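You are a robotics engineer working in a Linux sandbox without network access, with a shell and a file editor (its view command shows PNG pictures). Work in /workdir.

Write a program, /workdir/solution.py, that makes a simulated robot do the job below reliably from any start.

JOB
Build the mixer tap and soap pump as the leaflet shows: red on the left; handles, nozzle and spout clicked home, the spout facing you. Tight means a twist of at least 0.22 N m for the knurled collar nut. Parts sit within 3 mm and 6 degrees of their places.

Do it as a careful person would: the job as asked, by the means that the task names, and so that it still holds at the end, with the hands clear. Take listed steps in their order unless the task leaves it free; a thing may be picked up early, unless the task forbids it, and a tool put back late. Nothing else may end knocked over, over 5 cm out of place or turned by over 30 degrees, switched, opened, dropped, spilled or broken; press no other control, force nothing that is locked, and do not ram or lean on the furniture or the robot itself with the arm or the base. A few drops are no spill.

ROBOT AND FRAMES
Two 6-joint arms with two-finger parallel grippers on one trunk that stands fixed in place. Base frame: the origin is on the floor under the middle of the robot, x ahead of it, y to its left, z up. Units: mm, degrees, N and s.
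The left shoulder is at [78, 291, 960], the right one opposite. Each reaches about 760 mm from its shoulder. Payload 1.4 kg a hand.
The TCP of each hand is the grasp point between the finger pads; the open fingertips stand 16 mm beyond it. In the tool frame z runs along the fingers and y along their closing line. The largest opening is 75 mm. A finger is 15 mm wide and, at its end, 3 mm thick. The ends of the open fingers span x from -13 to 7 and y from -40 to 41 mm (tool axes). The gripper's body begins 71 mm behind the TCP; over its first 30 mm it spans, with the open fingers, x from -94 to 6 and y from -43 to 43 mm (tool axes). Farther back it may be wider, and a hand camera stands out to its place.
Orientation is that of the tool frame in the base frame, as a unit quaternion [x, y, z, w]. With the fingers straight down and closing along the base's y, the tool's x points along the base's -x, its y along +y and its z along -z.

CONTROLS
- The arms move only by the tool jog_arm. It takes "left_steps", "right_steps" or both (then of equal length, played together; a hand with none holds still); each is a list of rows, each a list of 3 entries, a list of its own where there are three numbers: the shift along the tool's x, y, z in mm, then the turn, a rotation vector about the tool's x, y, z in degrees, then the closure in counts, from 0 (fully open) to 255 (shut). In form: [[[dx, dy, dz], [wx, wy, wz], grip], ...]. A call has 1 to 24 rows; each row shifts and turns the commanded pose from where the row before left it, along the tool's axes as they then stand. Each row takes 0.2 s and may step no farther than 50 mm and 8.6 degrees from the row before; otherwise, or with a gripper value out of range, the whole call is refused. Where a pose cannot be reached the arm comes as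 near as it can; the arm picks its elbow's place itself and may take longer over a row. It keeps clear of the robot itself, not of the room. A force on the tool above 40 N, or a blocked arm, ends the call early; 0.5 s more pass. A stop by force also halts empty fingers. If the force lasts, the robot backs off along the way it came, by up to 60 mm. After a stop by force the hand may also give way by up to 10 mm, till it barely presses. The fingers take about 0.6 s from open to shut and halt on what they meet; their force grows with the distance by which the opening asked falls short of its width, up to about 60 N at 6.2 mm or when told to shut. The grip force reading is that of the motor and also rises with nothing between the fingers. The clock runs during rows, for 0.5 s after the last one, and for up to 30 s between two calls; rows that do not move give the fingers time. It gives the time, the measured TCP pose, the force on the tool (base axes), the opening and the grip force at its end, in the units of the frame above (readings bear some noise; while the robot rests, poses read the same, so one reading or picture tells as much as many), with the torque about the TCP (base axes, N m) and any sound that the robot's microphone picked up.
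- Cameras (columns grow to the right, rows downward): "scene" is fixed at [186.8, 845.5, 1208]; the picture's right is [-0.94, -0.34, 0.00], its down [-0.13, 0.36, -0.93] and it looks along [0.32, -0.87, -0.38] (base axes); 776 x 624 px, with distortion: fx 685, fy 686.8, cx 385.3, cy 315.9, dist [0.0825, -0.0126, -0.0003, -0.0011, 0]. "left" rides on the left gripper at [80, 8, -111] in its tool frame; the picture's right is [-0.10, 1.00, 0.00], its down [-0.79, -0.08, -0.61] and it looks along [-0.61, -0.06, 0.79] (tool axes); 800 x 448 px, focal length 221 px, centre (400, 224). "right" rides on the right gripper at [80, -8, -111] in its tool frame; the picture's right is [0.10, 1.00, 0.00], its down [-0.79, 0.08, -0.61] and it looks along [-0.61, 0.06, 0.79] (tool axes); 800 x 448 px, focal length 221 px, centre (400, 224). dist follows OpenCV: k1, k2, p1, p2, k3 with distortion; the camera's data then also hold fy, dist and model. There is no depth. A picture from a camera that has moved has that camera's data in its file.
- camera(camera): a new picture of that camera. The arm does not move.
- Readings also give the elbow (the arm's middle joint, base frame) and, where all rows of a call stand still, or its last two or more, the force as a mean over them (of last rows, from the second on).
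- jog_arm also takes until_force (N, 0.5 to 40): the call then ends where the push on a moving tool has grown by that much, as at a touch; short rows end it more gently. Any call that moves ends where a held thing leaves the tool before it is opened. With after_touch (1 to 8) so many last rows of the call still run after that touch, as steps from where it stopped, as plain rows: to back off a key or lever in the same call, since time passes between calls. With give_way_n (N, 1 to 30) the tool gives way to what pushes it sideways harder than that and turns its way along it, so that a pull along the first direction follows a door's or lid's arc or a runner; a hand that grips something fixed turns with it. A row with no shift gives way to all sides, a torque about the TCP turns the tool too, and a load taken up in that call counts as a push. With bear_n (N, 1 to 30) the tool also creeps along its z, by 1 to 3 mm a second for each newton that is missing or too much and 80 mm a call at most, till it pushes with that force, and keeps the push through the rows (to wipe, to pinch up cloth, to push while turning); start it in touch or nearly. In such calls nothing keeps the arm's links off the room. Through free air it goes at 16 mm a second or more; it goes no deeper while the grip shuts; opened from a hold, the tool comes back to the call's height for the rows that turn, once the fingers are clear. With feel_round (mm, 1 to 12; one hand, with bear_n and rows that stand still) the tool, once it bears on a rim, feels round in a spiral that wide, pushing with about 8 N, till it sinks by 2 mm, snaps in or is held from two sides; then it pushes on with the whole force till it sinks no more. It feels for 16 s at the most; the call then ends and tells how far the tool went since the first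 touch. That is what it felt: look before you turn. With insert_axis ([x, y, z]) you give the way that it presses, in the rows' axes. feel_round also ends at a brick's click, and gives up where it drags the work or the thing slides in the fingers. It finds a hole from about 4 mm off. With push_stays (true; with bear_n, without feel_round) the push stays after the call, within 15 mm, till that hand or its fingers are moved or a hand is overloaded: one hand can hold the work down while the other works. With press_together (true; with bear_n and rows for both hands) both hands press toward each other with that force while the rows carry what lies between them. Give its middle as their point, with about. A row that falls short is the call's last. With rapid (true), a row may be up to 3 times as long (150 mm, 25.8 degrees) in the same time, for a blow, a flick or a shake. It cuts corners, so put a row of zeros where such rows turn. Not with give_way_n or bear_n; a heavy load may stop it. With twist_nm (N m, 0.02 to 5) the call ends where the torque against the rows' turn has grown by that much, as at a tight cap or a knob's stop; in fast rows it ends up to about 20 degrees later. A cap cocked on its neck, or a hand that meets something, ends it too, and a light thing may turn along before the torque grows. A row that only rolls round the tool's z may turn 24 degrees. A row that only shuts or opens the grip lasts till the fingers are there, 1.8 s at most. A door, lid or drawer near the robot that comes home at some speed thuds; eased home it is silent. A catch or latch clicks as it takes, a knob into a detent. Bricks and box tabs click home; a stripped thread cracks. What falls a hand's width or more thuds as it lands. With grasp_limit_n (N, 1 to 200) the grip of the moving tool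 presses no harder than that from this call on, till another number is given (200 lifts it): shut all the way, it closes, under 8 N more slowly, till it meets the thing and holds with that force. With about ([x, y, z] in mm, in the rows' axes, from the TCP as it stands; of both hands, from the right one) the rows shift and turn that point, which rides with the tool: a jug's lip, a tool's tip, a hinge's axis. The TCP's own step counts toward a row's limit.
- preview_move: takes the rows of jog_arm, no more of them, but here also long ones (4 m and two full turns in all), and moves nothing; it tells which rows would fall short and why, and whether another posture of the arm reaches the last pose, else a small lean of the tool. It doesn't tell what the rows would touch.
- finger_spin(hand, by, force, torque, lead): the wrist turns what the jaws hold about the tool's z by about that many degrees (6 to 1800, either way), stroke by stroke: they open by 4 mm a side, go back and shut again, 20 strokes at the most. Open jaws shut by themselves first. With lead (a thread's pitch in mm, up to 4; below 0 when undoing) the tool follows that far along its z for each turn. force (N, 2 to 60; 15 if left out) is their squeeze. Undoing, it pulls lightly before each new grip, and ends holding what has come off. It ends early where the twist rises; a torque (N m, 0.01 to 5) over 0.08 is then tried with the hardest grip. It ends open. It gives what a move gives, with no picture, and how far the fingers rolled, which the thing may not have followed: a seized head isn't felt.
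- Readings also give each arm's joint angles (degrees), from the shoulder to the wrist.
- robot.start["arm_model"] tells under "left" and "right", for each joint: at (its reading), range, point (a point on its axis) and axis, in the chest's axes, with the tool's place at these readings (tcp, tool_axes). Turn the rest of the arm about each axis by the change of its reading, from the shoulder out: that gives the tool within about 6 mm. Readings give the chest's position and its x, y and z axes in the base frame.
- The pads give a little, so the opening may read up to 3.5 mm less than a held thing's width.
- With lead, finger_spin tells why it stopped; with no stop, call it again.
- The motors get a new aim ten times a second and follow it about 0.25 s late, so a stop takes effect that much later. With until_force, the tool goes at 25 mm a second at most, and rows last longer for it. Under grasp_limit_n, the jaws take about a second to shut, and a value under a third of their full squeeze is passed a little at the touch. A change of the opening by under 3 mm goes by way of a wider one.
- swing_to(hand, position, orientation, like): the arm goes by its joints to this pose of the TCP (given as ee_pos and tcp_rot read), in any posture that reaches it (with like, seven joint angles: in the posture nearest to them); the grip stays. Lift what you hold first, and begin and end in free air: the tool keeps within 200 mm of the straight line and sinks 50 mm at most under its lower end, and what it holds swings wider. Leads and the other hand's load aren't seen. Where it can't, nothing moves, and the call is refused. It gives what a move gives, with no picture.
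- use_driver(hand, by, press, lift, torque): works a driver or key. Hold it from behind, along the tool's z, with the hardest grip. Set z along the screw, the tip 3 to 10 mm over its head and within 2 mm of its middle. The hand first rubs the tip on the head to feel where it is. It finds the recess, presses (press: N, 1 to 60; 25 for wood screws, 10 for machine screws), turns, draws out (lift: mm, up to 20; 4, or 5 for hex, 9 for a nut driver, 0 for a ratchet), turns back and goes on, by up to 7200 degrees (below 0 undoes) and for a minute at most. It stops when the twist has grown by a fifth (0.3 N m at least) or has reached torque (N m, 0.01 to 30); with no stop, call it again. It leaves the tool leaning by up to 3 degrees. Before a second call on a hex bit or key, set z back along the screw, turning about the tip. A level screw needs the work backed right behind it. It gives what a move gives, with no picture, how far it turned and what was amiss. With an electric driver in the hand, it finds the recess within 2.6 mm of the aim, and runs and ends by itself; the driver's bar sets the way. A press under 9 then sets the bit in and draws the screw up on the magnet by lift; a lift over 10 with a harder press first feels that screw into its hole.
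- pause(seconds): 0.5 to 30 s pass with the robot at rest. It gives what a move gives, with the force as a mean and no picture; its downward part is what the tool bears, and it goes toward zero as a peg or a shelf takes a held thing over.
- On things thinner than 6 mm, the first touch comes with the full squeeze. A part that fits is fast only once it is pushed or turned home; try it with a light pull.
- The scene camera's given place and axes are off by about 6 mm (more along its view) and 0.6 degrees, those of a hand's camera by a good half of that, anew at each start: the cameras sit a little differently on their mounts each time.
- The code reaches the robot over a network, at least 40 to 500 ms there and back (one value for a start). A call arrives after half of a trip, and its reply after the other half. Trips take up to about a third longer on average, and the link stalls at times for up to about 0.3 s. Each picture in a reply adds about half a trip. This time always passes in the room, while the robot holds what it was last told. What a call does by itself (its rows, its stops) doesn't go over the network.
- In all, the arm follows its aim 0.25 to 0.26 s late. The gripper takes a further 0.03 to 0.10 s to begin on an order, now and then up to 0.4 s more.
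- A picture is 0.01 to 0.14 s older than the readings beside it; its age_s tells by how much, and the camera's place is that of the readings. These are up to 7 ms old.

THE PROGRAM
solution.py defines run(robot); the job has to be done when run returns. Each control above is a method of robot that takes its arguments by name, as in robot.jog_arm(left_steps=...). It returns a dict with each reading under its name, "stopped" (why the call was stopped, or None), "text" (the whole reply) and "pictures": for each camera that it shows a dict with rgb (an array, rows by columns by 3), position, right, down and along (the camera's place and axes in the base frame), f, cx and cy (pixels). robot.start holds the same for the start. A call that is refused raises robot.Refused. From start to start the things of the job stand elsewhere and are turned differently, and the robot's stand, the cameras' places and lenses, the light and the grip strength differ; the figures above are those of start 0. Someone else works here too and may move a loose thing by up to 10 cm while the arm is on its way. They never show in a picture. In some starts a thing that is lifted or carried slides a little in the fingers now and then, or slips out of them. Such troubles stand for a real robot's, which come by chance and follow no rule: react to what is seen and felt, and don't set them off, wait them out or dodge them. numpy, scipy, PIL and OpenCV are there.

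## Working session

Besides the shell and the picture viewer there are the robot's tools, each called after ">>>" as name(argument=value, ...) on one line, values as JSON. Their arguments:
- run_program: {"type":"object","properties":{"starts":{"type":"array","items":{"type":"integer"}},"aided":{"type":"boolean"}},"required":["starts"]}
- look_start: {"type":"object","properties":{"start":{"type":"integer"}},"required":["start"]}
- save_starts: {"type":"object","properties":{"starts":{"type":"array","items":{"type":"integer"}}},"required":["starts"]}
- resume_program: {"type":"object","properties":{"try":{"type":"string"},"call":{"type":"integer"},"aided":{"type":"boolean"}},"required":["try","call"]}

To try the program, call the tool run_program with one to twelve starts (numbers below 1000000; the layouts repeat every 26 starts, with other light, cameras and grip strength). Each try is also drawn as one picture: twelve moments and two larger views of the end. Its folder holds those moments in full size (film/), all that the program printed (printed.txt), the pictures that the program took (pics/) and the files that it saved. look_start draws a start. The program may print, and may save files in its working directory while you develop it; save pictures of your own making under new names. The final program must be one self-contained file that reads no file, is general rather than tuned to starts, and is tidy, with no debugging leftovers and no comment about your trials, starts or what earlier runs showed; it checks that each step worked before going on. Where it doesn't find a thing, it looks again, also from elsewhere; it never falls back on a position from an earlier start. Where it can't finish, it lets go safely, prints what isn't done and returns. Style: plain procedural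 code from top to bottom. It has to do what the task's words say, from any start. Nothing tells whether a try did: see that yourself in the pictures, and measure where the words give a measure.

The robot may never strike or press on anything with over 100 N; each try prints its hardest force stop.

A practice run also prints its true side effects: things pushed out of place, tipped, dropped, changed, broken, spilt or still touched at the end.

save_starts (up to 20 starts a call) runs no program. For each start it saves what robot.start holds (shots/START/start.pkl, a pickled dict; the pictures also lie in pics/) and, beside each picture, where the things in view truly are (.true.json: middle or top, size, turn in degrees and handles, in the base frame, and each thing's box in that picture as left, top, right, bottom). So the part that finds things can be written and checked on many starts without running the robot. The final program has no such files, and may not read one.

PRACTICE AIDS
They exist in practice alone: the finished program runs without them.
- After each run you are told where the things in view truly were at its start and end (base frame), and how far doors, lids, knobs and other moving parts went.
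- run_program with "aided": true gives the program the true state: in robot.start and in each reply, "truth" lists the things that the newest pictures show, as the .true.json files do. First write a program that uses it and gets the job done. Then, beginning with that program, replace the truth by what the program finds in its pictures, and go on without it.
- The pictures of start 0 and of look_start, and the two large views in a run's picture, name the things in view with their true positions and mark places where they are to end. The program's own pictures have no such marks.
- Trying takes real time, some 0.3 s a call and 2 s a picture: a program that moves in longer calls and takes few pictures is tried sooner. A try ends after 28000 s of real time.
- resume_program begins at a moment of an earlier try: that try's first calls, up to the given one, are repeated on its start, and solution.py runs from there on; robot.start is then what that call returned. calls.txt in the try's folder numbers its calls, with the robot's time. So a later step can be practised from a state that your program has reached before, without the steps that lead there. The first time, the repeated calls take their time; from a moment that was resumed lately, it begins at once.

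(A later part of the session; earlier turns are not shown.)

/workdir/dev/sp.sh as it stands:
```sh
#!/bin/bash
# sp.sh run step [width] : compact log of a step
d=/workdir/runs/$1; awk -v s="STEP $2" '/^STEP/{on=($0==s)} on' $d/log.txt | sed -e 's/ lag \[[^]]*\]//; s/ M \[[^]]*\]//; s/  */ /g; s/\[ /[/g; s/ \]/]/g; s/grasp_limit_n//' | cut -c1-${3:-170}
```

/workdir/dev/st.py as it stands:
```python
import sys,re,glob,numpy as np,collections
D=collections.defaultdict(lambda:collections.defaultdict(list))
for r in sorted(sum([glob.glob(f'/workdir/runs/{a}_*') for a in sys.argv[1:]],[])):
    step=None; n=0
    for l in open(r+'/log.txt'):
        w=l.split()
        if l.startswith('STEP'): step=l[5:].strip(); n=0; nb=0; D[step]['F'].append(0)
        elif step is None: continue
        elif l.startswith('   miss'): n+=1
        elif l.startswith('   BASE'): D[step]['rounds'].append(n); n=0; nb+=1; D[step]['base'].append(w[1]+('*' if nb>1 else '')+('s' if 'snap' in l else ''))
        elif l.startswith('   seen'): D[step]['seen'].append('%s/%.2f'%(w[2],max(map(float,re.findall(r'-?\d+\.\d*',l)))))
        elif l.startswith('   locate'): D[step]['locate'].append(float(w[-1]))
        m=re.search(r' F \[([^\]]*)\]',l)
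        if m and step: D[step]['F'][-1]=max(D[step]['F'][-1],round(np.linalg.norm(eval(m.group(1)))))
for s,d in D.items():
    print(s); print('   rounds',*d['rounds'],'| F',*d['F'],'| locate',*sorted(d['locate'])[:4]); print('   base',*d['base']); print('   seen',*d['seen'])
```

>>> run_program(starts=[54,63,56,58,61,62,65,67,68,70])

```text
start 54: the program ran to its end; ended at 1963 s after 956 calls; force stops 0; side effects: none; picture: runs/028_start54/film.png
truly, at the start (base frame, mm): red tap cartridge middle [323.0, 335.0, 755.0], turned -100.0 degrees; valve shroud middle [476.0, 306.0, 742.0], turned -81.0 degrees; blue tap cartridge middle [326.0, 124.0, 755.0], turned -108.0 degrees; valve shroud middle [397.0, 96.0, 742.0], turned -117.0 degrees; spout bush middle [336.0, -360.0, 747.0], turned -112.0 degrees; spout trim ring middle [410.0, -395.0, 736.0], turned -81.0 degrees; soap pump flange middle [370.0, -275.0, 760.0], turned -90.0 degrees; soap pump middle [440.0, -275.0, 778.0], turned -90.0 degrees; knurled collar nut middle [405.0, 327.0, 737.0], turned -94.0 degrees; red cross handle middle [599.0, 306.0, 744.0], turned -78.0 degrees; knurled collar nut middle [412.0, 230.0, 737.0], turned -108.0 degrees; blue cross handle middle [641.0, 104.0, 744.0], turned -33.0 degrees; swivel spout middle [559.0, -313.0, 842.0], turned 50.0 degrees; soap nozzle middle [513.0, -394.0, 742.0], turned 80.0 degrees
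truly, at the end (base frame, mm): valve shroud middle [541.0, 89.0, 857.0], turned -101.0 degrees; valve shroud middle [541.0, -60.0, 857.0], turned -122.0 degrees; spout trim ring middle [540.0, 14.0, 863.0], turned -34.0 degrees; soap pump flange middle [541.0, -155.0, 795.0], turned -81.0 degrees; soap pump middle [541.0, -155.0, 805.0], turned -80.0 degrees; red cross handle middle [540.0, 89.0, 885.0], turned -91.0 degrees; blue cross handle middle [541.0, -60.0, 885.0], turned -90.0 degrees; swivel spout middle [486.0, 14.0, 937.0], turned -89.0 degrees; soap nozzle middle [520.0, -155.0, 845.0], turned -90.0 degrees; concrete sample middle [380.0, -575.0, 738.0], turned -87.0 degrees; oak sample middle [490.0, -575.0, 738.0], turned -94.0 degrees
The mixer tap and the soap pump are built.

start 63: the program ran to its end; ended at 2511 s after 968 calls; force stops 0; side effects: tap spout on the floor; picture: runs/028_start63/film.png
truly, at the start (base frame, mm): red tap cartridge middle [417.0, 112.0, 755.0], turned -66.0 degrees; valve shroud middle [531.0, 230.0, 742.0], turned -78.0 degrees; blue tap cartridge middle [380.0, 172.0, 755.0], turned -123.0 degrees; valve shroud middle [514.0, 77.0, 742.0], turned -63.0 degrees; spout bush middle [354.0, -497.0, 747.0], turned -100.0 degrees; spout trim ring middle [419.0, -472.0, 736.0], turned -89.0 degrees; soap pump flange middle [370.0, -375.0, 760.0], turned -90.0 degrees; soap pump middle [440.0, -375.0, 778.0], turned -90.0 degrees; knurled collar nut middle [417.0, 238.0, 737.0], turned -91.0 degrees; red cross handle middle [645.0, 228.0, 744.0], turned -48.0 degrees; knurled collar nut middle [403.0, 13.0, 737.0], turned -103.0 degrees; blue cross handle middle [634.0, 95.0, 744.0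], turned -43.0 degrees; swivel spout middle [559.0, -413.0, 842.0], turned 50.0 degrees; soap nozzle middle [530.0, -508.0, 742.0], turned 96.0 degrees
truly, at the end (base frame, mm): valve shroud middle [541.0, -10.0, 857.0], turned -99.0 degrees; valve shroud middle [540.0, -160.0, 857.0], turned -53.0 degrees; spout bush middle [541.0, -85.0, 848.0], turned -57.0 degrees; spout trim ring middle [542.0, -86.0, 863.0], turned -57.0 degrees; soap pump flange middle [541.0, -255.0, 795.0], turned -69.0 degrees; soap pump middle [542.0, -255.0, 805.0], turned -69.0 degrees; red cross handle middle [541.0, -10.0, 885.0], turned 0.0 degrees; blue cross handle middle [541.0, -160.0, 885.0], turned -90.0 degrees; swivel spout middle [506.0, -98.0, 11.0], turned 64.0 degrees; soap nozzle middle [520.0, -256.0, 845.0], turned -89.0 degrees; concrete sample middle [380.0, -675.0, 738.0], turned -87.0 degrees
truly, parts that move: brown mailer left inner wall turns from 90 (shut) to 0 (open) degrees: 0 at the start, 0 to 0 on the way, 0 at the end; brown mailer left back ear turns from 90 (shut) to 0 (open) degrees: 0 at the start, 0 to 0 on the way, 0 at the end; brown mailer left lid wing turns from 90 (shut) to 0 (open) degrees: 0 at the start, 0 to 0 on the way, 0 at the end
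Stopped: a spout was not found. Not done: spout

start 56: the program ran to its end; ended at 1831 s after 994 calls; force stops 0; side effects: none; picture: runs/028_start56/film.png
truly, at the start (base frame, mm): red tap cartridge middle [343.0, 328.0, 755.0], turned -54.0 degrees; valve shroud middle [501.0, 299.0, 742.0], turned -81.0 degrees; blue tap cartridge middle [399.0, 247.0, 755.0], turned -82.0 degrees; valve shroud middle [463.0, 197.0, 742.0], turned -73.0 degrees; spout bush middle [361.0, -362.0, 747.0], turned -87.0 degrees; spout trim ring middle [434.0, -391.0, 736.0], turned -87.0 degrees; soap pump flange middle [370.0, -275.0, 760.0], turned -90.0 degrees; soap pump middle [440.0, -275.0, 778.0], turned -90.0 degrees; knurled collar nut middle [399.0, 322.0, 737.0], turned -91.0 degrees; red cross handle middle [687.0, 318.0, 744.0], turned -75.0 degrees; knurled collar nut middle [417.0, 115.0, 737.0], turned -91.0 degrees; swivel spout middle [559.0, -313.0, 842.0], turned 50.0 degrees; soap nozzle middle [551.0, -418.0, 742.0], turned 84.0 degrees
truly, at the end (base frame, mm): valve shroud middle [541.0, 90.0, 857.0], turned -112.0 degrees; valve shroud middle [541.0, -61.0, 857.0], turned -93.0 degrees; spout trim ring middle [541.0, 16.0, 863.0], turned -33.0 degrees; soap pump flange middle [541.0, -155.0, 795.0], turned -81.0 degrees; soap pump middle [541.0, -155.0, 805.0], turned -91.0 degrees; red cross handle middle [541.0, 90.0, 885.0], turned -90.0 degrees; blue cross handle middle [540.0, -61.0, 885.0], turned 1.0 degrees; swivel spout middle [486.0, 14.0, 937.0], turned -89.0 degrees; soap nozzle middle [520.0, -155.0, 846.0], turned -91.0 degrees; concrete sample middle [380.0, -575.0, 738.0], turned -87.0 degrees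; oak sample middle [490.0, -575.0, 738.0], turned -94.0 degrees
truly, parts that move: brown mailer left lid wing turns from 90 (shut) to 0 (open) degrees: 0 at the start, 0 to 0 on the way, 0 at the end; brown mailer left inner wall turns from 90 (shut) to 0 (open) degrees: 0 at the start, 0 to 0 on the way, 0 at the end
The mixer tap and the soap pump are built.

start 58: the program ran to its end; ended at 1641 s after 774 calls; force stops 0; side effects: none; picture: runs/028_start58/film.png
truly, at the start (base frame, mm): red tap cartridge middle [422.0, 376.0, 755.0], turned -120.0 degrees; valve shroud middle [500.0, 307.0, 742.0], turned -113.0 degrees; blue tap cartridge middle [432.0, 197.0, 755.0], turned -96.0 degrees; valve shroud middle [520.0, 208.0, 742.0], turned -85.0 degrees; spout bush middle [353.0, -418.0, 747.0], turned -57.0 degrees; spout trim ring middle [427.0, -383.0, 736.0], turned -87.0 degrees; soap pump flange middle [370.0, -275.0, 760.0], turned -90.0 degrees; soap pump middle [440.0, -275.0, 778.0], turned -90.0 degrees; knurled collar nut middle [405.0, 283.0, 737.0], turned -67.0 degrees; red cross handle middle [658.0, 335.0, 744.0], turned -72.0 degrees; knurled collar nut middle [410.0, 87.0, 737.0], turned -95.0 degrees; blue cross handle middle [616.0, 227.0, 744.0], turned -55.0 degrees; swivel spout middle [559.0, -313.0, 842.0], turned 50.0 degrees; soap nozzle middle [602.0, -430.0, 742.0], turned 68.0 degrees
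truly, at the end (base frame, mm): valve shroud middle [541.0, 89.0, 857.0], turned -132.0 degrees; valve shroud middle [541.0, -61.0, 857.0], turned -142.0 degrees; spout trim ring middle [541.0, 15.0, 863.0], turned -36.0 degrees; soap pump flange middle [541.0, -155.0, 795.0], turned -86.0 degrees; soap pump middle [541.0, -155.0, 805.0], turned -81.0 degrees; red cross handle middle [541.0, 89.0, 885.0], turned -90.0 degrees; blue cross handle middle [541.0, -60.0, 885.0], turned 0.0 degrees; swivel spout middle [486.0, 14.0, 937.0], turned -89.0 degrees; soap nozzle middle [519.0, -155.0, 845.0], turned -89.0 degrees; concrete sample middle [380.0, -575.0, 738.0], turned -87.0 degrees; oak sample middle [490.0, -575.0, 738.0], turned -94.0 degrees; brown mailer left inner wall middle [465.0, -701.0, 731.0], turned to 0.0 degrees (shut 90.0, open 0.0)
truly, parts that move: brown mailer left inner wall turns from 90 (shut) to 0 (open) degrees: 0 at the start, 0 to 0 on the way, 0 at the end
The mixer tap and the soap pump are built.

start 61: the program ran to its end; ended at 1463 s after 773 calls; force stops 0; side effects: none; picture: runs/028_start61/film.png
truly, at the start (base frame, mm): red tap cartridge middle [369.0, 316.0, 755.0], turned -70.0 degrees; valve shroud middle [480.0, 281.0, 742.0], turned -84.0 degrees; blue tap cartridge middle [376.0, 142.0, 755.0], turned -121.0 degrees; valve shroud middle [543.0, 191.0, 742.0], turned -114.0 degrees; spout bush middle [339.0, -330.0, 747.0], turned -102.0 degrees; spout trim ring middle [411.0, -402.0, 736.0], turned -75.0 degrees; soap pump flange middle [370.0, -275.0, 760.0], turned -90.0 degrees; soap pump middle [440.0, -275.0, 778.0], turned -90.0 degrees; knurled collar nut middle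 [424.0, 354.0, 737.0], turned -84.0 degrees; red cross handle middle [572.0, 305.0, 744.0], turned -80.0 degrees; knurled collar nut middle [410.0, 212.0, 737.0], turned -91.0 degrees; blue cross handle middle [644.0, 205.0, 744.0], turned -41.0 degrees; swivel spout middle [559.0, -313.0, 842.0], turned 50.0 degrees; soap nozzle middle [516.0, -413.0, 742.0], turned 72.0 degrees
truly, at the end (base frame, mm): valve shroud middle [541.0, 89.0, 857.0], turned -105.0 degrees; valve shroud middle [541.0, -60.0, 857.0], turned -125.0 degrees; spout bush middle [541.0, 15.0, 848.0], turned -82.0 degrees; spout trim ring middle [541.0, 14.0, 863.0], turned -25.0 degrees; soap pump flange middle [541.0, -156.0, 795.0], turned -79.0 degrees; soap pump middle [542.0, -156.0, 805.0], turned -79.0 degrees; red cross handle middle [540.0, 89.0, 885.0], turned -90.0 degrees; blue cross handle middle [541.0, -60.0, 885.0], turned 0.0 degrees; swivel spout middle [278.0, 138.0, 739.0], turned -34.0 degrees; soap nozzle middle [520.0, -155.0, 846.0], turned -90.0 degrees; concrete sample middle [380.0, -575.0, 738.0], turned -87.0 degrees; oak sample middle [490.0, -575.0, 738.0], turned -94.0 degrees
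Stopped: the right arm has no clear way. Not done: spout

start 62: the program ran to its end; ended at 2723 s after 1434 calls; force stops 0; side effects: none; picture: runs/028_start62/film.png
truly, at the start (base frame, mm): red tap cartridge middle [359.0, 356.0, 755.0], turned -82.0 degrees; valve shroud middle [358.0, 167.0, 742.0], turned -62.0 degrees; blue tap cartridge middle [406.0, 93.0, 755.0], turned -98.0 degrees; valve shroud middle [504.0, 210.0, 742.0], turned -117.0 degrees; spout bush middle [462.0, -376.0, 747.0], turned -95.0 degrees; spout trim ring middle [407.0, -399.0, 736.0], turned -89.0 degrees; soap pump flange middle [370.0, -275.0, 760.0], turned -90.0 degrees; soap pump middle [440.0, -275.0, 778.0], turned -90.0 degrees; knurled collar nut middle [427.0, 342.0, 737.0], turned -78.0 degrees; red cross handle middle [575.0, 314.0, 744.0], turned -75.0 degrees; knurled collar nut middle [340.0, 90.0, 737.0], turned -113.0 degrees; blue cross handle middle [613.0, 206.0, 744.0], turned -19.0 degrees; swivel spout middle [559.0, -313.0, 842.0], turned 50.0 degrees; soap nozzle middle [591.0, -420.0, 742.0], turned 50.0 degrees
truly, at the end (base frame, mm): valve shroud middle [541.0, -60.0, 857.0], turned -92.0 degrees; valve shroud middle [541.0, 90.0, 857.0], turned -127.0 degrees; spout bush middle [541.0, 15.0, 848.0], turned -54.0 degrees; spout trim ring middle [541.0, 15.0, 863.0], turned -41.0 degrees; soap pump flange middle [541.0, -154.0, 795.0], turned -72.0 degrees; soap pump middle [541.0, -154.0, 805.0], turned -59.0 degrees; red cross handle middle [540.0, 89.0, 885.0], turned -90.0 degrees; blue cross handle middle [541.0, -60.0, 885.0], turned -90.0 degrees; swivel spout middle [451.0, 316.0, 741.0], turned -14.0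 degrees; soap nozzle middle [520.0, -154.0, 845.0], turned -90.0 degrees; concrete sample middle [380.0, -575.0, 738.0], turned -87.0 degrees; oak sample middle [490.0, -575.0, 738.0], turned -94.0 degrees
truly, parts that move: brown mailer left lid wing turns from 90 (shut) to 0 (open) degrees: 0 at the start, 0 to 0 on the way, 0 at the end
Stopped: the spout could not be brought to its seat. Not done: spout

start 65: the program ran to its end; ended at 1610 s after 805 calls; force stops 0; side effects: none; picture: runs/028_start65/film.png
truly, at the start (base frame, mm): red tap cartridge middle [436.0, 374.0, 755.0], turned -89.0 degrees; valve shroud middle [489.0, 347.0, 742.0], turned -89.0 degrees; blue tap cartridge middle [417.0, 243.0, 755.0], turned -118.0 degrees; valve shroud middle [488.0, 224.0, 742.0], turned -88.0 degrees; spout bush middle [343.0, -412.0, 747.0], turned -60.0 degrees; spout trim ring middle [421.0, -418.0, 736.0], turned -101.0 degrees; soap pump flange middle [370.0, -275.0, 760.0], turned -90.0 degrees; soap pump middle [440.0, -275.0, 778.0], turned -90.0 degrees; knurled collar nut middle [411.0, 320.0, 737.0], turned -83.0 degrees; red cross handle middle [599.0, 327.0, 744.0], turned -66.0 degrees; knurled collar nut middle [399.0, 109.0, 737.0], turned -116.0 degrees; swivel spout middle [559.0, -313.0, 842.0], turned 50.0 degrees; soap nozzle middle [546.0, -416.0, 742.0], turned 54.0 degrees
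truly, at the end (base frame, mm): valve shroud middle [540.0, 89.0, 857.0], turned -119.0 degrees; valve shroud middle [539.0, -61.0, 857.0], turned -119.0 degrees; spout trim ring middle [540.0, 15.0, 863.0], turned -51.0 degrees; soap pump flange middle [541.0, -154.0, 795.0], turned -80.0 degrees; soap pump middle [542.0, -154.0, 805.0], turned -80.0 degrees; red cross handle middle [540.0, 89.0, 885.0], turned -90.0 degrees; blue cross handle middle [540.0, -61.0, 885.0], turned -90.0 degrees; swivel spout middle [486.0, 15.0, 937.0], turned -90.0 degrees; soap nozzle middle [520.0, -154.0, 845.0], turned -90.0 degrees; concrete sample middle [380.0, -575.0, 738.0], turned -87.0 degrees; oak sample middle [490.0, -575.0, 738.0], turned -94.0 degrees
truly, parts that move: brown mailer left lid wing turns from 90 (shut) to 0 (open) degrees: 0 at the start, 0 to 0 on the way, 0 at the end; brown mailer left inner wall turns from 90 (shut) to 0 (open) degrees: 0 at the start, 0 to 0 on the way, 0 at the end
The mixer tap and the soap pump are built.

start 67: the program ran to its end; ended at 2844 s after 1478 calls; force stops 0; side effects: none; picture: runs/028_start67/film.png
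truly, at the start (base frame, mm): red tap cartridge middle [405.0, 377.0, 755.0], turned -72.0 degrees; valve shroud middle [488.0, 282.0, 742.0], turned -86.0 degrees; blue tap cartridge middle [399.0, 219.0, 755.0], turned -77.0 degrees; valve shroud middle [496.0, 205.0, 742.0], turned -93.0 degrees; spout bush middle [357.0, -347.0, 747.0], turned -71.0 degrees; spout trim ring middle [437.0, -414.0, 736.0], turned -90.0 degrees; soap pump flange middle [370.0, -275.0, 760.0], turned -90.0 degrees; soap pump middle [440.0, -275.0, 778.0], turned -90.0 degrees; knurled collar nut middle [406.0, 305.0, 737.0], turned -93.0 degrees; red cross handle middle [588.0, 344.0, 744.0], turned -41.0 degrees; knurled collar nut middle [411.0, 136.0, 737.0], turned -110.0 degrees; swivel spout middle [559.0, -313.0, 842.0], turned 50.0 degrees; soap nozzle middle [591.0, -437.0, 742.0], turned 77.0 degrees
truly, at the end (base frame, mm): valve shroud middle [539.0, 90.0, 857.0], turned -113.0 degrees; valve shroud middle [541.0, -60.0, 857.0], turned -113.0 degrees; spout bush middle [540.0, 15.0, 848.0], turned -33.0 degrees; spout trim ring middle [540.0, 14.0, 863.0], turned -53.0 degrees; soap pump flange middle [541.0, -155.0, 795.0], turned -81.0 degrees; soap pump middle [541.0, -155.0, 805.0], turned -70.0 degrees; red cross handle middle [540.0, 89.0, 885.0], turned -89.0 degrees; blue cross handle middle [540.0, -59.0, 885.0], turned 0.0 degrees; swivel spout middle [415.0, 210.0, 741.0], turned 166.0 degrees; soap nozzle middle [520.0, -155.0, 845.0], turned -90.0 degrees; concrete sample middle [380.0, -575.0, 738.0], turned -87.0 degrees; oak sample middle [490.0, -575.0, 738.0], turned -94.0 degrees
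Stopped: the spout could not be brought to its seat. Not done: spout

start 68: the program ran to its end; ended at 1327 s after 740 calls; force stops 0; side effects: none; picture: runs/028_start68/film.png
truly, at the start (base frame, mm): red tap cartridge middle [426.0, 200.0, 755.0], turned -83.0 degrees; valve shroud middle [518.0, 335.0, 742.0], turned -88.0 degrees; blue tap cartridge middle [323.0, 99.0, 755.0], turned -100.0 degrees; valve shroud middle [416.0, 93.0, 742.0], turned -88.0 degrees; spout bush middle [360.0, -371.0, 747.0], turned -99.0 degrees; spout trim ring middle [428.0, -383.0, 736.0], turned -94.0 degrees; soap pump flange middle [370.0, -275.0, 760.0], turned -90.0 degrees; soap pump middle [440.0, -275.0, 778.0], turned -90.0 degrees; knurled collar nut middle [406.0, 319.0, 737.0], turned -78.0 degrees; red cross handle middle [709.0, 280.0, 744.0], turned -86.0 degrees; knurled collar nut middle [422.0, 256.0, 737.0], turned -88.0 degrees; blue cross handle middle [587.0, 217.0, 744.0], turned -44.0 degrees; swivel spout middle [559.0, -313.0, 842.0], turned 50.0 degrees; soap nozzle middle [506.0, -403.0, 742.0], turned 105.0 degrees
truly, at the end (base frame, mm): valve shroud middle [541.0, 90.0, 857.0], turned -118.0 degrees; valve shroud middle [541.0, -59.0, 857.0], turned -117.0 degrees; spout trim ring middle [541.0, 15.0, 863.0], turned -54.0 degrees; soap pump flange middle [541.0, -154.0, 795.0], turned -80.0 degrees; soap pump middle [542.0, -154.0, 805.0], turned -80.0 degrees; red cross handle middle [541.0, 90.0, 885.0], turned -92.0 degrees; blue cross handle middle [540.0, -60.0, 885.0], turned -89.0 degrees; swivel spout middle [486.0, 14.0, 937.0], turned -89.0 degrees; soap nozzle middle [520.0, -154.0, 846.0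], turned -90.0 degrees; concrete sample middle [380.0, -575.0, 738.0], turned -87.0 degrees; oak sample middle [490.0, -575.0, 738.0], turned -94.0 degrees
The mixer tap and the soap pump are built.

start 70: the program ran to its end; ended at 1559 s after 810 calls; force stops 0; side effects: none; picture: runs/028_start70/film.png
truly, at the start (base frame, mm): red tap cartridge middle [328.0, 268.0, 755.0], turned -82.0 degrees; blue tap cartridge middle [343.0, 83.0, 755.0], turned -71.0 degrees; valve shroud middle [484.0, 245.0, 742.0], turned -106.0 degrees; spout bush middle [343.0, -392.0, 747.0], turned -91.0 degrees; spout trim ring middle [428.0, -383.0, 736.0], turned -103.0 degrees; soap pump flange middle [370.0, -275.0, 760.0], turned -90.0 degrees; soap pump middle [440.0, -275.0, 778.0], turned -90.0 degrees; knurled collar nut middle [408.0, 322.0, 737.0], turned -107.0 degrees; red cross handle middle [646.0, 329.0, 744.0], turned -39.0 degrees; knurled collar nut middle [381.0, 151.0, 737.0], turned -89.0 degrees; swivel spout middle [559.0, -313.0, 842.0], turned 50.0 degrees; soap nozzle middle [621.0, -391.0, 742.0], turned 90.0 degrees
truly, at the end (base frame, mm): valve shroud middle [541.0, -60.0, 857.0], turned -91.0 degrees; valve shroud middle [541.0, 89.0, 857.0], turned -116.0 degrees; spout trim ring middle [541.0, 15.0, 863.0], turned -54.0 degrees; soap pump flange middle [541.0, -155.0, 795.0], turned -80.0 degrees; soap pump middle [542.0, -155.0, 805.0], turned -81.0 degrees; red cross handle middle [541.0, 90.0, 885.0], turned -90.0 degrees; blue cross handle middle [541.0, -60.0, 885.0], turned -89.0 degrees; swivel spout middle [486.0, 16.0, 937.0], turned -91.0 degrees; soap nozzle middle [520.0, -155.0, 845.0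], turned -90.0 degrees; concrete sample middle [380.0, -575.0, 738.0], turned -87.0 degrees; oak sample middle [490.0, -575.0, 738.0], turned -94.0 degrees; brown mailer left inner wall middle [465.0, -701.0, 731.0], turned to 0.0 degrees (shut 90.0, open 0.0); blue door sample middle [600.0, -575.0, 738.0], turned -88.0 degrees
truly, parts that move: brown mailer left inner wall turns from 90 (shut) to 0 (open) degrees: 0 at the start, 0 to 0 on the way, 0 at the end
The mixer tap and the soap pump are built.
```

```bash
cd /workdir/runs; for s in 54 63 56 58 61 62 65 67 68 70; do echo "== $s"; grep -h "MISHAP\|FAILED\|DRAG\|REGRIP" 028_start$s/log.txt | cut -c1-150; done; cd /workdir/dev; python3 st.py 028 | tail -16
```

```text
== 54
DRAG blue handle [103.92  83.96 -65.  ]
DRAG blue handle [ 96.16  90.48 -65.  ]
MISHAP the handle was not where it had been 159
DRAG blue handle [ 96.11  90.2  -65.  ]
MISHAP the left arm was stopped on its way 308
MISHAP the cartridge was not where it had been 324
MISHAP the shroud was not where it had been 677
== 63
MISHAP the spout sits askew in the fingers 826
MISHAP a spout was not found 967
FAILED a spout was not found 
== 56
MISHAP the right arm was stopped on its way 471
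MISHAP the pump was not where it had been 604
MISHAP the pump was not where it had been 619
MISHAP the pump was not where it had been 695
MISHAP the handle was not where it had been 844
MISHAP the handle was not where it had been 856
MISHAP the handle was not where it had been 868
== 58
MISHAP the shroud was not where it had been 491
== 61
   REGRIP 2.5
MISHAP the spout sits askew in the fingers 761
MISHAP the right arm has no clear way 771
MISHAP the right arm has no clear way 771
MISHAP the right arm has no clear way 771
MISHAP the right arm has no clear way 771
MISHAP the right arm has no clear way 771
MISHAP the right arm has no clear way 771
MISHAP the right arm has no clear way 771
FAILED the right arm has no clear way 
== 62
MISHAP the nut slipped out of the fingers 263
MISHAP the right arm was stopped on its way 588
DRAG soap pump [ -66.05 -233.49  -59.47]
DRAG soap pump [ -45.48 -231.14  -59.47]
DRAG soap pump [  -7.76 -238.41  -59.47]
DRAG soap pump [  15.12 -250.79  -59.47]
MISHAP the right arm was stopped on its way 942
MISHAP the spout slipped out of the fingers 1034
FAILED the spout could not be brought to its seat 
== 65
== 67
MISHAP the left arm was stopped on its way 204
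MISHAP the right arm was stopped on its way 662
MISHAP the fingers missed the nozzle 684
MISHAP the fingers missed the nozzle 702
MISHAP the fingers missed the nozzle 719
MISHAP the spout sits askew in the fingers 984
FAILED the spout could not be brought to its seat 
== 68
== 70
MISHAP the shroud was not where it had been 499
soap nozzle
   rounds 3 3 4 6 5 9 5 3 3 4 | F 12 11 12 11 10 13 10 11 11 12 | locate 0.3 0.3 0.3 0.31
   base 36.1s 36.9s 35.8s 37.2s 36.2s 36.4s 36.8s 36.6s 37.4s 36.6s
   seen 1/0.53 1/0.59 1/0.49 1/0.61 1/0.66 1/0.51 1/0.61 1/0.61 2/0.62 1/0.59
red handle
   rounds 7 5 3 5 8 4 2 5 4 3 | F 6 7 5 6 3 6 3 4 5 6 | locate 0.31 0.32 0.35 0.35
   base 75.3s 75.5s 75.2s 75.3s 76.0s 75.7s 75.8s 75.5s 76.9s 75.3s
   seen 0/0.45 1/0.38 0/0.43 0/0.39 0/0.41 1/0.31 0/0.46 1/0.39 0/0.38 1/0.42
blue handle
   rounds 3 5 4 6 2 5 7 3 3 2 5 | F 3 5 13 11 5 12 10 7 4 13 | locate 0.2 0.2 0.21 0.3
   base 75.4s 75.5s 74.4s 83.6 75.2*s 76.0s 74.1s 75.8s 75.4s 74.2s 75.9s
   seen 0/0.40 0/0.28 0/0.38 0/0.28 1/0.38 0/0.39 1/0.36 0/0.29 0/0.40 1/0.43
spout
   rounds 6 7 7 3 5 6 | F 5 7 6 6 23 6 6 26 8 8 | locate 0.36 0.36 0.38 0.39
   base 30.1s 28.0s 29.9s 29.5s 29.3s 29.0s
   seen 2/0.54 2/0.52 1/0.53 -1/0.58 2/0.60 -1/0.48
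```

```bash
cd /workdir/dev; ./sp.sh 028_start63 spout 190 | grep -v "   tap\|hunch" | head -150
```

```text
STEP spout
PLAN spout right False [-27.18 -290.21 -59.02] -> [-27.18 -290.21 -59.02] hold 0 tilt 40 headings [-40, 60] lean 2
 travel [-309.84 452.82 208.44] (28, array([44., 44.]), np.float64(44.0), np.float64(208.0))
 785 l 1388.4 [-307.8 450.9 207.3] h22 t15.2 F [0.4, -0.2, 0.6] w 0.0 39.7 
 travel [-23.24 -293.53 170.32] (13, array([18., 39.]), np.float64(18.0), np.float64(184.0))
 786 r 1391.0 [-24.8 -294.8 170.4] h-40 t27.9 F [-2.2, 0.1, -0.1] w 43.9 0.0 
 787 r 1392.0 [-24.8 -294.8 170.5] h-40 t28.0 F [-0.13, -0.07, -0.05] w 43.9 0.0 
 locate spout [-0. 2.51 -2.42] 0.65
 travel [-55.51 -266.56 94.71] (7, array([28., 30.]), np.float64(22.0), np.float64(170.0))
 789 r 1394.2 [-57.6 -268.1 95.4] h-40 t37.5 F [1.1, -0.5, 0.0] w 43.9 0.1 
 790 r 1396.4 [-44.9 -278.5 74.2] h-40 t37.9 F [-0.74, -0.24, -0.15] w 43.9 0.1 
 locate spout [-0. 1.8 -2.27] 0.57
 792 r 1398.4 [-27.5 -291.3 47.3] h-40 t37.8 F [-1.19, 0.33, -0.14] w 43.9 0.0 
 793 r 1401.2 [-26.9 -291.6 46.4] h-40 t37.8 F [-0.41, 0.33, -0.02] w 17.4 9.3 {'': 7} 
 794 r 1402.2 [-26.9 -290.9 46.3] h-40 t37.7 F [-0.96, -0.09, -0.13] w 17.5 22.2 {'': 25} 
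 795 r 1403.2 [-26.6 -291.4 46.6] h-40 t37.7 F [-0.69, -0.06, 0.08] w 17.2 58.7 {'': 200} 
 796 r 1407.2 [-28. -294. 46.5] h60 t38.2 F [0.57, 0.62, -0.26] w 17.2 59.5 
 797 r 1408.5 [-28.8 -293.3 46.4] h60 t38.0 F [0.01, 0.13, -0.55] w 31.1 0.1 
 798 r 1410.5 [-40.4 -313.2 75.1] h60 t38.0 F [-0.01, 0.0, -0.5] w 31.1 0.1 
PLAN spout right True [-25.64 -292.5 -57.46] -> [0. 0. 30.] hold 0 tilt 60 headings [-40, 80] lean 0
 travel [-61.94 -256.78 169.37] (20, array([11., 30.]), np.float64(11.0), np.float64(184.0))
 799 r 1415.7 [-64. -258.2 170.7] h-40 t50.1 F [-0.5, -0.1, 0.4] w 31.1 0.0 
 800 r 1416.9 [-64. -258. 170.9] h-40 t50.2 F [-0.73, -0.45, -0.16] w 44.0 0.0 
 locate spout [-0. 1.8 -0.36] 0.56
 travel [-69.07 -249.15 75.38] (8, array([29., 42.]), np.float64(24.0), np.float64(169.0))
 802 r 1419.2 [-71. -250.5 76.1] h-40 t60.1 F [1.6, 0.9, -0.9] w 44.0 0.0 
 803 r 1421.3 [-53.1 -266.2 62.5] h-40 t60.4 F [-0.22, 0.0, 0.91] w 44.0 0.1 
 locate spout [0. -1.06 -3.16] 0.44
 805 r 1423.4 [-27.5 -285.5 45.6] h-40 t60.4 F [-1.3, 0.34, 0.53] w 44.0 0.1 
 806 r 1424.6 [-30.7 -286.6 44.] h-40 t60.4 F [0.62, 0.16, 0.46] w 44.0 0.0 
 807 r 1427.9 [-30.3 -286.2 43.6] h-40 t60.1 F [0.4, 0.11, 0.14] w 17.7 6.9 {'': 7} 
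 808 r 1428.9 [-30.3 -285.9 43.4] h-40 t60.2 F [0.87, 0.09, 0.21] w 17.4 22.8 {'': 25} 
 809 r 1429.9 [-30.3 -286.7 43.5] h-40 t60.2 F [0.57, -0.03, 0.05] w 17.5 59.2 {'': 200} 
 810 r 1431.9 [-35.2 -284.8 98.7] h-40 t58.7 F [0.3, 0.1, -3.1] w 17.5 58.8 
 811 r 1432.7 [-35.1 -285.5 105.5] h-40 t58.7 F [0.7, -0.7, -2.3] w 17.5 58.7 
 travel [-1.37 -7.84 197.14] (17, array([21., 24.]), np.float64(19.0), np.float64(197.0))
 812 r 1437.2 [2.2 -12. 202.7] h79 t59.1 F [-1.2, 0.1, -1.9] w 17.5 59.0 
 watch 0.81 [-273.02 39.08 178.91] 36
 travel [-164.35 119.3 169.56] (20, array([44., 44.]), np.float64(44.0), np.float64(208.0))
 813 l 1440.8 [-166.3 116.1 167.3] h40 t49.7 F [0.3, 2.1, -0.6] w 0.0 40.6 
 814 l 1441.7 [-166.2 115.9 167.3] h40 t49.7 F [-0.39, 1.19, -0.29] w 0.0 40.2 
 815 r 1443.7 [2.7 -10.8 191.6] h80 t58.8 F [-0.56, 0.13, -1.74] w 17.5 59.1 
 tap right [0.27 -0.93 -0.31 4.05 -0.51 -1.01] 0.42
 tap left [0.37 0.08 0.14 -2.38 0.16 0.4] 0.41
 held [-0.21 -0.21 -14.42 -0.35 -1.36 -2.12] [0.52 0.49] at [5.89 -7.34 86.84] [-1.63 1.85]
 miss [1.62 1.88 -15.72 -5.89 7.34 7.54]
 818 r 1450.4 [2.1 -8.7 182.1] h-264 t59.9 F [2.67, -0.03, -1.38] w 17.5 59.2 
 tap right [-0.1 -0.03 -0.35 4.82 -5.16 0.27] 0.41
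 tap left [0.54 0.37 0.42 -4.16 1.68 -0.26] 0.37
 held [0.4 -0.3 -2.57 -2.01 -0.66 0.86] [0.54 0.48] at [-1.95 -2.71 74.18] [0.15 -0.03]
 miss [-0.03 -0.15 -1.56 1.95 2.71 -5.12]
 821 r 1456.3 [19.3 -1.4 189.3] h-262 t60.5 F [2.17, 1.04, -2.48] w 17.5 58.7 
 tap right [0.03 -0.02 -0.97 7.48 -4.82 -1.13] 0.3
 tap left [0.58 0.16 0.38 -3.22 1.47 0.46] 0.39
 held [-0.17 -0.22 -0.19 -1.74 -0.11 -1.8] [0.42 0.36] at [28.95 4.79 85.7] [-4.98 -1.32]
 miss [-1.15 4.9 0.46 -28.58 -5.68 7.59]
 824 r 1460.6 [1.1 -5.5 182.9] h-263 t59.5 F [2.3, 0.39, -1.73] w 17.5 58.7 
 tap right [0.26 -0.51 -0.84 6.71 -4.59 1.04] 0.39
 tap left [0.48 0.14 0.25 -2.75 0.84 0.29] 0.39
 held [-0.19 0.01 0.79 0.6 0.25 0.27] [0.5 0.45] at [-2.95 0.25 74.48] [-0.48 0.44]
 miss [0.45 0.36 -0.57 3.01 0.16 -5.]
MISHAP the spout sits askew in the fingers 826
 827 r 1463.8 [1.1 -5.6 182.9] h-263 t59.5 F [1.8, 0.56, -1.8] w 17.5 59.0 
 travel [-309.84 452.82 208.44] (20, array([44., 44.]), np.float64(44.0), np.float64(208.0))
 828 l 1467.0 [-308.2 452.9 209.5] h22 t15.4 F [-0.4, -0.1, 0.3] w 0.0 40.6 
 829 r 1467.8 [16.6 -3.4 195.3] h-263 t60.0 F [-4.1, 0.9, -4.6] w 17.5 58.7 
 travel [-111.13 -45.36 -9.43] (20, array([20., 21.]), np.float64(18.0), np.float64(235.0))
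 830 r 1474.6 [-168.7 -45.4 10.8] h-269 t24.5 F [1.5, 1.9, -3.1] w 17.5 59.4 
 831 r 1476.4 [-170.4 -46.9 -6.8] h-269 t24.4 F [-0.69, -0.56, -1.24] w 17.5 59.3 
 832 r 1478.0 [-171. -47.3 -9.6] h-269 t24.4 F [-0.11, 0.34, -1.4] w 17.5 58.9 
 833 r 1479.6 [-171.4 -47.2 -13.5] h-269 t24.4 F [-0.24, 0.03, -1.42] w 17.5 58.8 
 834 r 1481.6 [-172.5 -47.4 -18.4] h-269 t24.4 F [-0.46, -0.66, -0.86] w 17.5 58.9 
 835 r 1483.2 [-172.4 -47.2 -21.9] h-269 t24.4 F [-0.65, -0.35, -1.48] w 17.5 58.6 
 836 r 1484.6 [-174.7 -49. -21.3] h-269 t25.0 F [0.95, 0.83, -0.6] w 31.3 0.1 
 837 r 1486.8 [-168.4 -47.4 27.5] h-269 t24.9 F [0.06, -0.01, -0.73] w 31.3 0.0 heard: thud, thud
LOOK ['spout'] [-150. -45. -53.]
 travel [-165.83 -44.78 17.] (18, array([-27., 31.]), np.float64(-27.0), np.float64(27.0))
 838 r 1491.6 [-164.3 -46.8 18.9] h28 t44.7 F [-1.8, -0.2, -0.5] w 31.3 0.0 
 839 r 1493.0 [-164.9 -46. 18.8] h28 t44.9 F [-0.34, -0.38, -0.2] w 75.1 0.0 
 berth spout 0.0 -0.20739004884667814
 seat spout 0.0 30.0
LOOK ['spout'] [-210. -135. -53.]
 travel [-199.71 -113.09 14.56] (9, array([31., 28.]), np.float64(26.0), np.float64(17.0))
 841 r 1496.0 [-198.5 -114.7 15.3] h47 t15.1 F [-2.1, 0.2, -0.4] w 75.1 0.0 
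 842 r 1497.0 [-198.1 -114.6 15.8] h47 t15.1 F [-0.9, -0.24, 0.24] w 75.1 0.0 
 berth spout 0.0 -0.20739004884667814
 seat spout 0.0 30.0
LOOK ['spout'] [60. -45. -53.]
 berth spout 0.0 -0.20739004884667814
 seat spout 0.0 30.0
LOOK ['spout'] [30. 135. -53.]
 travel [-316.18 -304.44 197.12] (16, array([28., 44.]), np.float64(28.0), np.float64(197.0))
 844 r 1502.2 [-313.4 -306.8 199.] h-20 t15.5 F [0.3, 0.4, 0.5] w 75.1 0.0 
 travel [12.06 187.69 39.24] (24, array([44., 44.]), np.float64(44.0), np.float64(208.0))
 845 l 1508.2 [12.9 189.6 42.3] h-79 t44.9 F [-1.4, 0.3, -0.1] w 0.0 39.5 
 846 l 1509.6 [12.4 188.5 42.3] h-80 t45.0 F [0.66, -0.09, -0.02] w 74.5 0.1 
 berth spout 0.0 -0.20739004884667814
 seat spout 0.0 30.0
LOOK ['spout'] [-210. -315. -53.]
 travel [-309.84 452.82 208.44] (24, array([44., 44.]), np.float64(44.0), np.float64(208.0))
 848 l 1517.1 [-307.6 453.1 209.8] h22 t15.2 F [-1.1, -0.1, -0.7] w 74.5 0.0 
 travel [-230.25 -301.57 46.98] (11, array([44., 29.]), np.float64(29.0), np.float64(199.0))
 849 r 1519.4 [-231.9 -301.6 46.1] h-16 t29.7 F [0.2, -0.8, 0.9] w 75.1 0.0 
 850 r 1520.4 [-232. -301.5 46.1] h-16 t29.7 F [-0.26, -0.07, 0.43] w 75.1 0.1 
 berth spout -0.02 -124.20746451878634
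 seat spout 0.43 56.0
LOOK ['spout'] [0. 0. 153.]
 berth spout -0.02 -124.20746451878634
 seat spout 0.43 56.0
LOOK ['spout'] [0. 0. 153.]
 berth spout -0.02 -124.20746451878634
 seat spout 0.43 56.0
LOOK ['spout'] [90. -75. -53.]
 berth spout -0.02 -124.20746451878634
 seat spout 0.43 56.0
LOOK ['spout'] [32. -3. 12.]
 berth spout -0.02 -124.20746451878634
 seat spout 0.43 56.0
LOOK ['spout'] [60. -105. -53.]
 berth spout -0.02 -124.20746451878634
 seat spout 0.43 56.0
LOOK ['spout'] [-150. 285. -53.]
 travel [-316.18 -304.44 197.12] (11, array([29., 44.]), np.float64(29.0), np.float64(197.0))
 852 r 1552.5 [-315.9 -303.9 196.5] h-20 t14.7 F [0.1, 0.8, -0.1] w 75.1 0.0 
 travel [-117.24 268.14 12.35] (18, array([44., 44.]), np.float64(44.0), np.float64(208.0))
 853 l 1555.5 [-114.2 267.8 14.6] h-15 t0.5 F [-2.4, -0.2, 0.6] w 74.5 0.1 
 854 l 1556.5 [-113.8 267.5 15.] h-15 t0.4 F [-0.91, 0.34, 0.07] w 74.5 0.1 
 berth spout -0.02 -124.20746451878634
 seat spout 0.43 56.0
LOOK ['spout'] [90. -255. -53.]
 berth spout -0.02 -124.20746451878634
 seat spout 0.43 56.0
LOOK ['spout'] [0. -345. -53.]
 travel [-309.84 452.82 208.44] (18, array([44., 44.]), np.float64(44.0), np.float64(208.0))
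 856 l 1580.4 [-308.7 454. 209.3] h22 t14.8 F [0.0, -0.3, -0.8] w 74.5 0.0 
 travel [-116.27 -441.69 99.4] (15, array([44., 31.]), np.float64(31.0), np.float64(197.0))
 857 r 1584.3 [-117.4 -441.2 98.6] h42 t44.3 F [-1.3, 1.4, 0.6] w 75.1 0.1 
 858 r 1585.3 [-117.4 -441.3 98.6] h42 t44.3 F [-0.64, 1.23, -0.09] w 75.1 0.1 
 berth spout -0.01 -128.2074593038377
 seat spout 0.43 56.0
LOOK ['spout'] [90. -135. -53.]
 berth spout -0.01 -128.2074593038377
 seat spout 0.43 56.0
LOOK ['spout'] [90. -15. -53.]
 berth spout -0.01 -128.2074593038377
 seat spout 0.43 56.0
LOOK ['spout'] [60. -225. -53.]
 berth spout -0.01 -128.2074593038377
 seat spout 0.43 56.0
LOOK ['spout'] [60. 15. -53.]
```

```bash
cd /workdir/dev; ./sp.sh 028_start61 spout 190 | grep -v "   tap\|hunch" | head -90
```

```text
STEP spout
PLAN spout right False [-25.2 -290.56 -59.01] -> [-25.2 -290.56 -59.01] hold 0 tilt 40 headings [-40, 60] lean 2
 travel [-300.87 382.82 194.8] (29, array([10., 44.]), np.float64(10.0), np.float64(195.0))
 719 l 1352.7 [-299.9 383.6 195.1] h19 t15.8 F [-0.2, -0.7, 0.3] w 75.1 0.0 
 travel [-21.27 -293.9 170.33] (10, array([43., 17.]), np.float64(17.0), np.float64(170.0))
 720 r 1356.5 [-20.1 -291.4 171.4] h-40 t28.0 F [-3.4, -0.3, -1.3] w 0.0 38.5 
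 721 r 1357.9 [-20.1 -292.1 170.4] h-40 t28.0 F [0.54, 0.16, -0.02] w 43.3 0.1 
 locate spout [0. 4.53 -1.2] 0.65
 travel [-51.41 -265.54 94.75] (7, array([27., 30.]), np.float64(25.0), np.float64(178.0))
 723 r 1360.4 [-50.1 -264.9 95.1] h-40 t37.8 F [0.6, 0.2, 0.8] w 43.3 0.1 
 724 r 1362.7 [-36.9 -276.3 74.1] h-40 t38.1 F [-0.09, 0.11, 0.44] w 43.3 0.0 
 locate spout [-0. -0.69 -1.67] 0.55
 726 r 1364.9 [-24.5 -290.3 45.7] h-41 t37.8 F [-0.96, 0.08, 0.13] w 43.3 0.1 
 727 r 1367.8 [-23.6 -290.7 45.1] h-41 t38.0 F [-0.12, 0.18, 0.02] w 17.7 11.1 {'': 7} 
 728 r 1368.9 [-23.6 -290.5 45.1] h-41 t38.0 F [-0.32, 0.16, 0.25] w 17.7 23.5 {'': 25} 
 729 r 1369.9 [-23.6 -290.4 45.1] h-41 t38.0 F [0.14, -0.1, 0.38] w 17.4 50.4 {'': 200} 
 730 r 1374.0 [-24.3 -292.7 46.2] h59 t37.6 F [-4.32, -0.02, 3.45] w 17.4 50.7 
 731 r 1375.1 [-24.3 -293.1 46.3] h60 t37.6 F [-4.0, 0.4, 0.8] w 17.4 50.0 
 732 r 1376.5 [-21.4 -292.9 46.5] h60 t37.9 F [-0.64, -0.25, 0.56] w 31.3 0.0 
 733 r 1378.6 [-31.3 -314.2 73.8] h59 t37.5 F [-0.21, 0.53, -0.56] w 31.3 0.1 
PLAN spout right True [-21.68 -292.46 -58.54] -> [0. 0. 30.] hold 0 tilt 65 headings [-50, 70] lean 0
 travel [-59.04 -241.18 142.56] (22, array([13., 28.]), np.float64(13.0), np.float64(143.0))
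 734 r 1384.6 [-57.3 -240.4 142.7] h-50 t45.8 F [-1.0, -0.8, -0.3] w 31.3 0.0 
 735 r 1385.9 [-57.4 -240.4 142.4] h-50 t45.8 F [-0.12, -0.17, 0.22] w 44.3 0.1 
 locate spout [0. 2.68 -2.61] 0.52
 travel [-58.26 -240.99 68.58] (7, array([29., 23.]), np.float64(23.0), np.float64(143.0))
 737 r 1388.4 [-56.3 -240.1 69.4] h-50 t65.7 F [-0.1, 0.6, -0.4] w 44.3 0.1 
 738 r 1390.7 [-41.3 -259.5 58.] h-50 t65.9 F [-0.34, -0.04, 0.52] w 44.3 0.0 
 locate spout [0. 2.04 -5.12] 0.36
 740 r 1392.9 [-22.6 -285.5 44.2] h-50 t65.9 F [-0.78, 0.31, 0.36] w 44.3 0.0 
 741 r 1394.2 [-22.6 -286.2 43.4] h-51 t65.7 F [-1.36, 0.71, 1.65] w 44.3 0.1 
 742 r 1397.6 [-23.3 -287.4 41.3] h-50 t65.4 F [0.14, 0.64, 0.39] w 18.0 5.2 {'': 7} 
 743 r 1398.6 [-23.1 -287.3 41.4] h-51 t65.3 F [0.33, 0.01, 0.06] w 17.6 23.5 {'': 25} 
 744 r 1399.7 [-23.1 -286.9 41.2] h-51 t65.3 F [-0.05, -0.14, -0.21] w 17.5 50.2 {'': 200} 
 745 r 1402.3 [-27.2 -287.2 98.] h-50 t64.5 F [0.4, -0.4, -2.5] w 17.5 50.2 
 746 r 1403.1 [-27.3 -286.6 101.6] h-50 t64.4 F [0.9, 1.0, -3.9] w 17.5 49.7 
 travel [-2.57 -7.03 196.12] (18, array([19., 24.]), np.float64(19.0), np.float64(196.0))
 747 r 1408.0 [-0.3 -9.7 198.6] h69 t64.3 F [-2.0, -0.3, -1.9] w 17.4 50.3 
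 watch 0.81 [-261.46 87.78 178.91] 36
 travel [-137.95 147.47 169.67] (16, array([44., 44.]), np.float64(44.0), np.float64(195.0))
 748 l 1411.2 [-139.9 147.1 170.2] h29 t50.3 F [-1.6, 1.0, -1.5] w 0.1 38.3 
 749 l 1412.3 [-139.9 147.1 170.2] h29 t50.3 F [-0.35, 0.73, -0.04] w 0.1 38.8 
 750 r 1414.3 [0.5 -10.3 188.] h69 t64.1 F [0.74, 0.07, -0.9] w 17.4 49.5 
 tap right [0.46 -0.73 -0.13 2.76 -3.33 1.13] 0.39
 tap left [-0.12 -0.58 -0.23 2.53 -1.91 1.66] 0.37
 held [0.19 -0.53 -17.93 -5.48 -1.77 -7.42] [0.45 0.51] at [2.57 -8.62 76.26] [-0.25 0.89]
 miss [0.84 0.4 -19.83 -2.57 8.62 -3.04]
 753 r 1420.8 [1.4 -3.9 190.5] h89 t64.7 F [1.43, 0.41, -1.33] w 17.4 50.4 
 tap right [-0.11 -0.61 -0.29 5.29 -5.56 -2.03] 0.38
 tap left [-0.15 -0.62 -0.26 2.68 -2.24 1.7] 0.39
 held [0.46 0.1 0.22 1.55 -0.52 -0.73] [0.59 0.54] at [0.04 -1.39 76.04] [-0.35 -0.3]
 miss [-0.34 0.58 0.17 -0.14 2.08 -2.9]
 756 r 1426.1 [1.3 -1.4 194.5] h89 t64.3 F [-0.77, -0.27, -1.61] w 17.4 49.6 
 tap right [0.04 -0.26 -0.14 5.99 -6.32 -0.79] 0.4
 tap left [-0.11 -0.58 -0.26 2.35 -2.12 1.56] 0.39
 held [0.4 -0.45 -3.17 -1.67 -0.96 0.56] [0.53 0.55] at [-2.89 0.4 80.33] [0.48 -0.31]
 miss [-0.3 -0.48 -2.65 2.89 -0.4 1.03]
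 759 r 1430.3 [3.6 -1.8 198.6] h-270 t64.1 F [1.37, 0.37, -1.32] w 17.4 50.0 
 tap right [0.03 -0.23 -0.52 10.58 -4.51 -2.05] 0.35
 tap left [0. -0.54 -0.19 2. -1.52 1.56] 0.38
 held [-0.21 0.44 0.35 -1.86 0.1 -5.13] [0.42 0.54] at [-3.13 -5.46 79.44] [-0.87 0.37]
 miss [0.37 0.87 -0.56 3.13 5.46 0.14]
MISHAP the spout sits askew in the fingers 761
 762 r 1433.8 [3.2 -2.1 196.2] h-270 t63.9 F [0.29, -0.04, -1.09] w 17.4 50.7 
 travel [-300.87 382.82 194.8] (16, array([44., 44.]), np.float64(44.0), np.float64(195.0))
 763 l 1436.8 [-300. 383.4 195.4] h19 t15.7 F [0.2, 0.1, -0.3] w 0.1 38.6 
 764 r 1437.7 [-0.4 -2.3 198.2] h-270 t63.5 F [2.8, 0.9, -2.5] w 17.4 50.1 
 765 r 1438.6 [-0.5 -2.1 211.3] h-270 t63.8 F [0.8, -0.4, -2.3] w 17.4 49.9 
 travel [-111.89 -34.84 -13.52] None
 766 r 1441.8 [-0.7 -2.6 209.] h-270 t63.7 F [1.32, 0.44, -1.92] w 17.4 50.4 
 767 r 1442.7 [-2.7 -4. 218.8] h-270 t63.9 F [-1.1, -0.4, -2.3] w 17.4 50.0 
 travel [-111.89 -34.84 -13.52] None
 768 r 1445.9 [-2.6 -4.1 218.9] h-270 t63.9 F [-0.37, -0.23, -1.79] w 17.4 50.1 
 769 r 1446.8 [-4.2 -4.4 231.1] h-270 t64.2 F [-0.8, -0.5, -2.3] w 17.4 50.1 
 travel [-111.89 -34.84 -13.52] None
 770 r 1449.8 [-6.3 -3.9 232.8] h-269 t64.8 F [-0.65, -0.15, -0.33] w 31.2 0.1 heard: thud
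 771 r 1451.8 [-10.7 -38.4 246.5] h-269 t64.7 F [-0.78, -0.19, -0.45] w 31.2 0.1 
LOOK ['spout'] [-28. -3. 12.]
 travel [-164.89 -78.92 166.86] (18, array([-59., 44.]), np.float64(-63.0), np.float64(246.0))
MISHAP the right arm has no clear way 771
LOOK ['spout'] [-28. -3. 12.]
 travel [-164.89 -78.92 166.86] (18, array([-59., 44.]), np.float64(-63.0), np.float64(246.0))
MISHAP the right arm has no clear way 771
LOOK ['spout'] [-28. -3. 12.]
 travel [-164.89 -78.92 166.86] (18, array([-59., 44.]), np.float64(-63.0), np.float64(246.0))
MISHAP the right arm has no clear way 771
LOOK ['spout'] [-28. -3. 12.]
 travel [-164.89 -78.92 166.86] (18, array([-59., 44.]), np.float64(-63.0), np.float64(246.0))
MISHAP the right arm has no clear way 771
LOOK ['spout'] [-28. -3. 12.]
```

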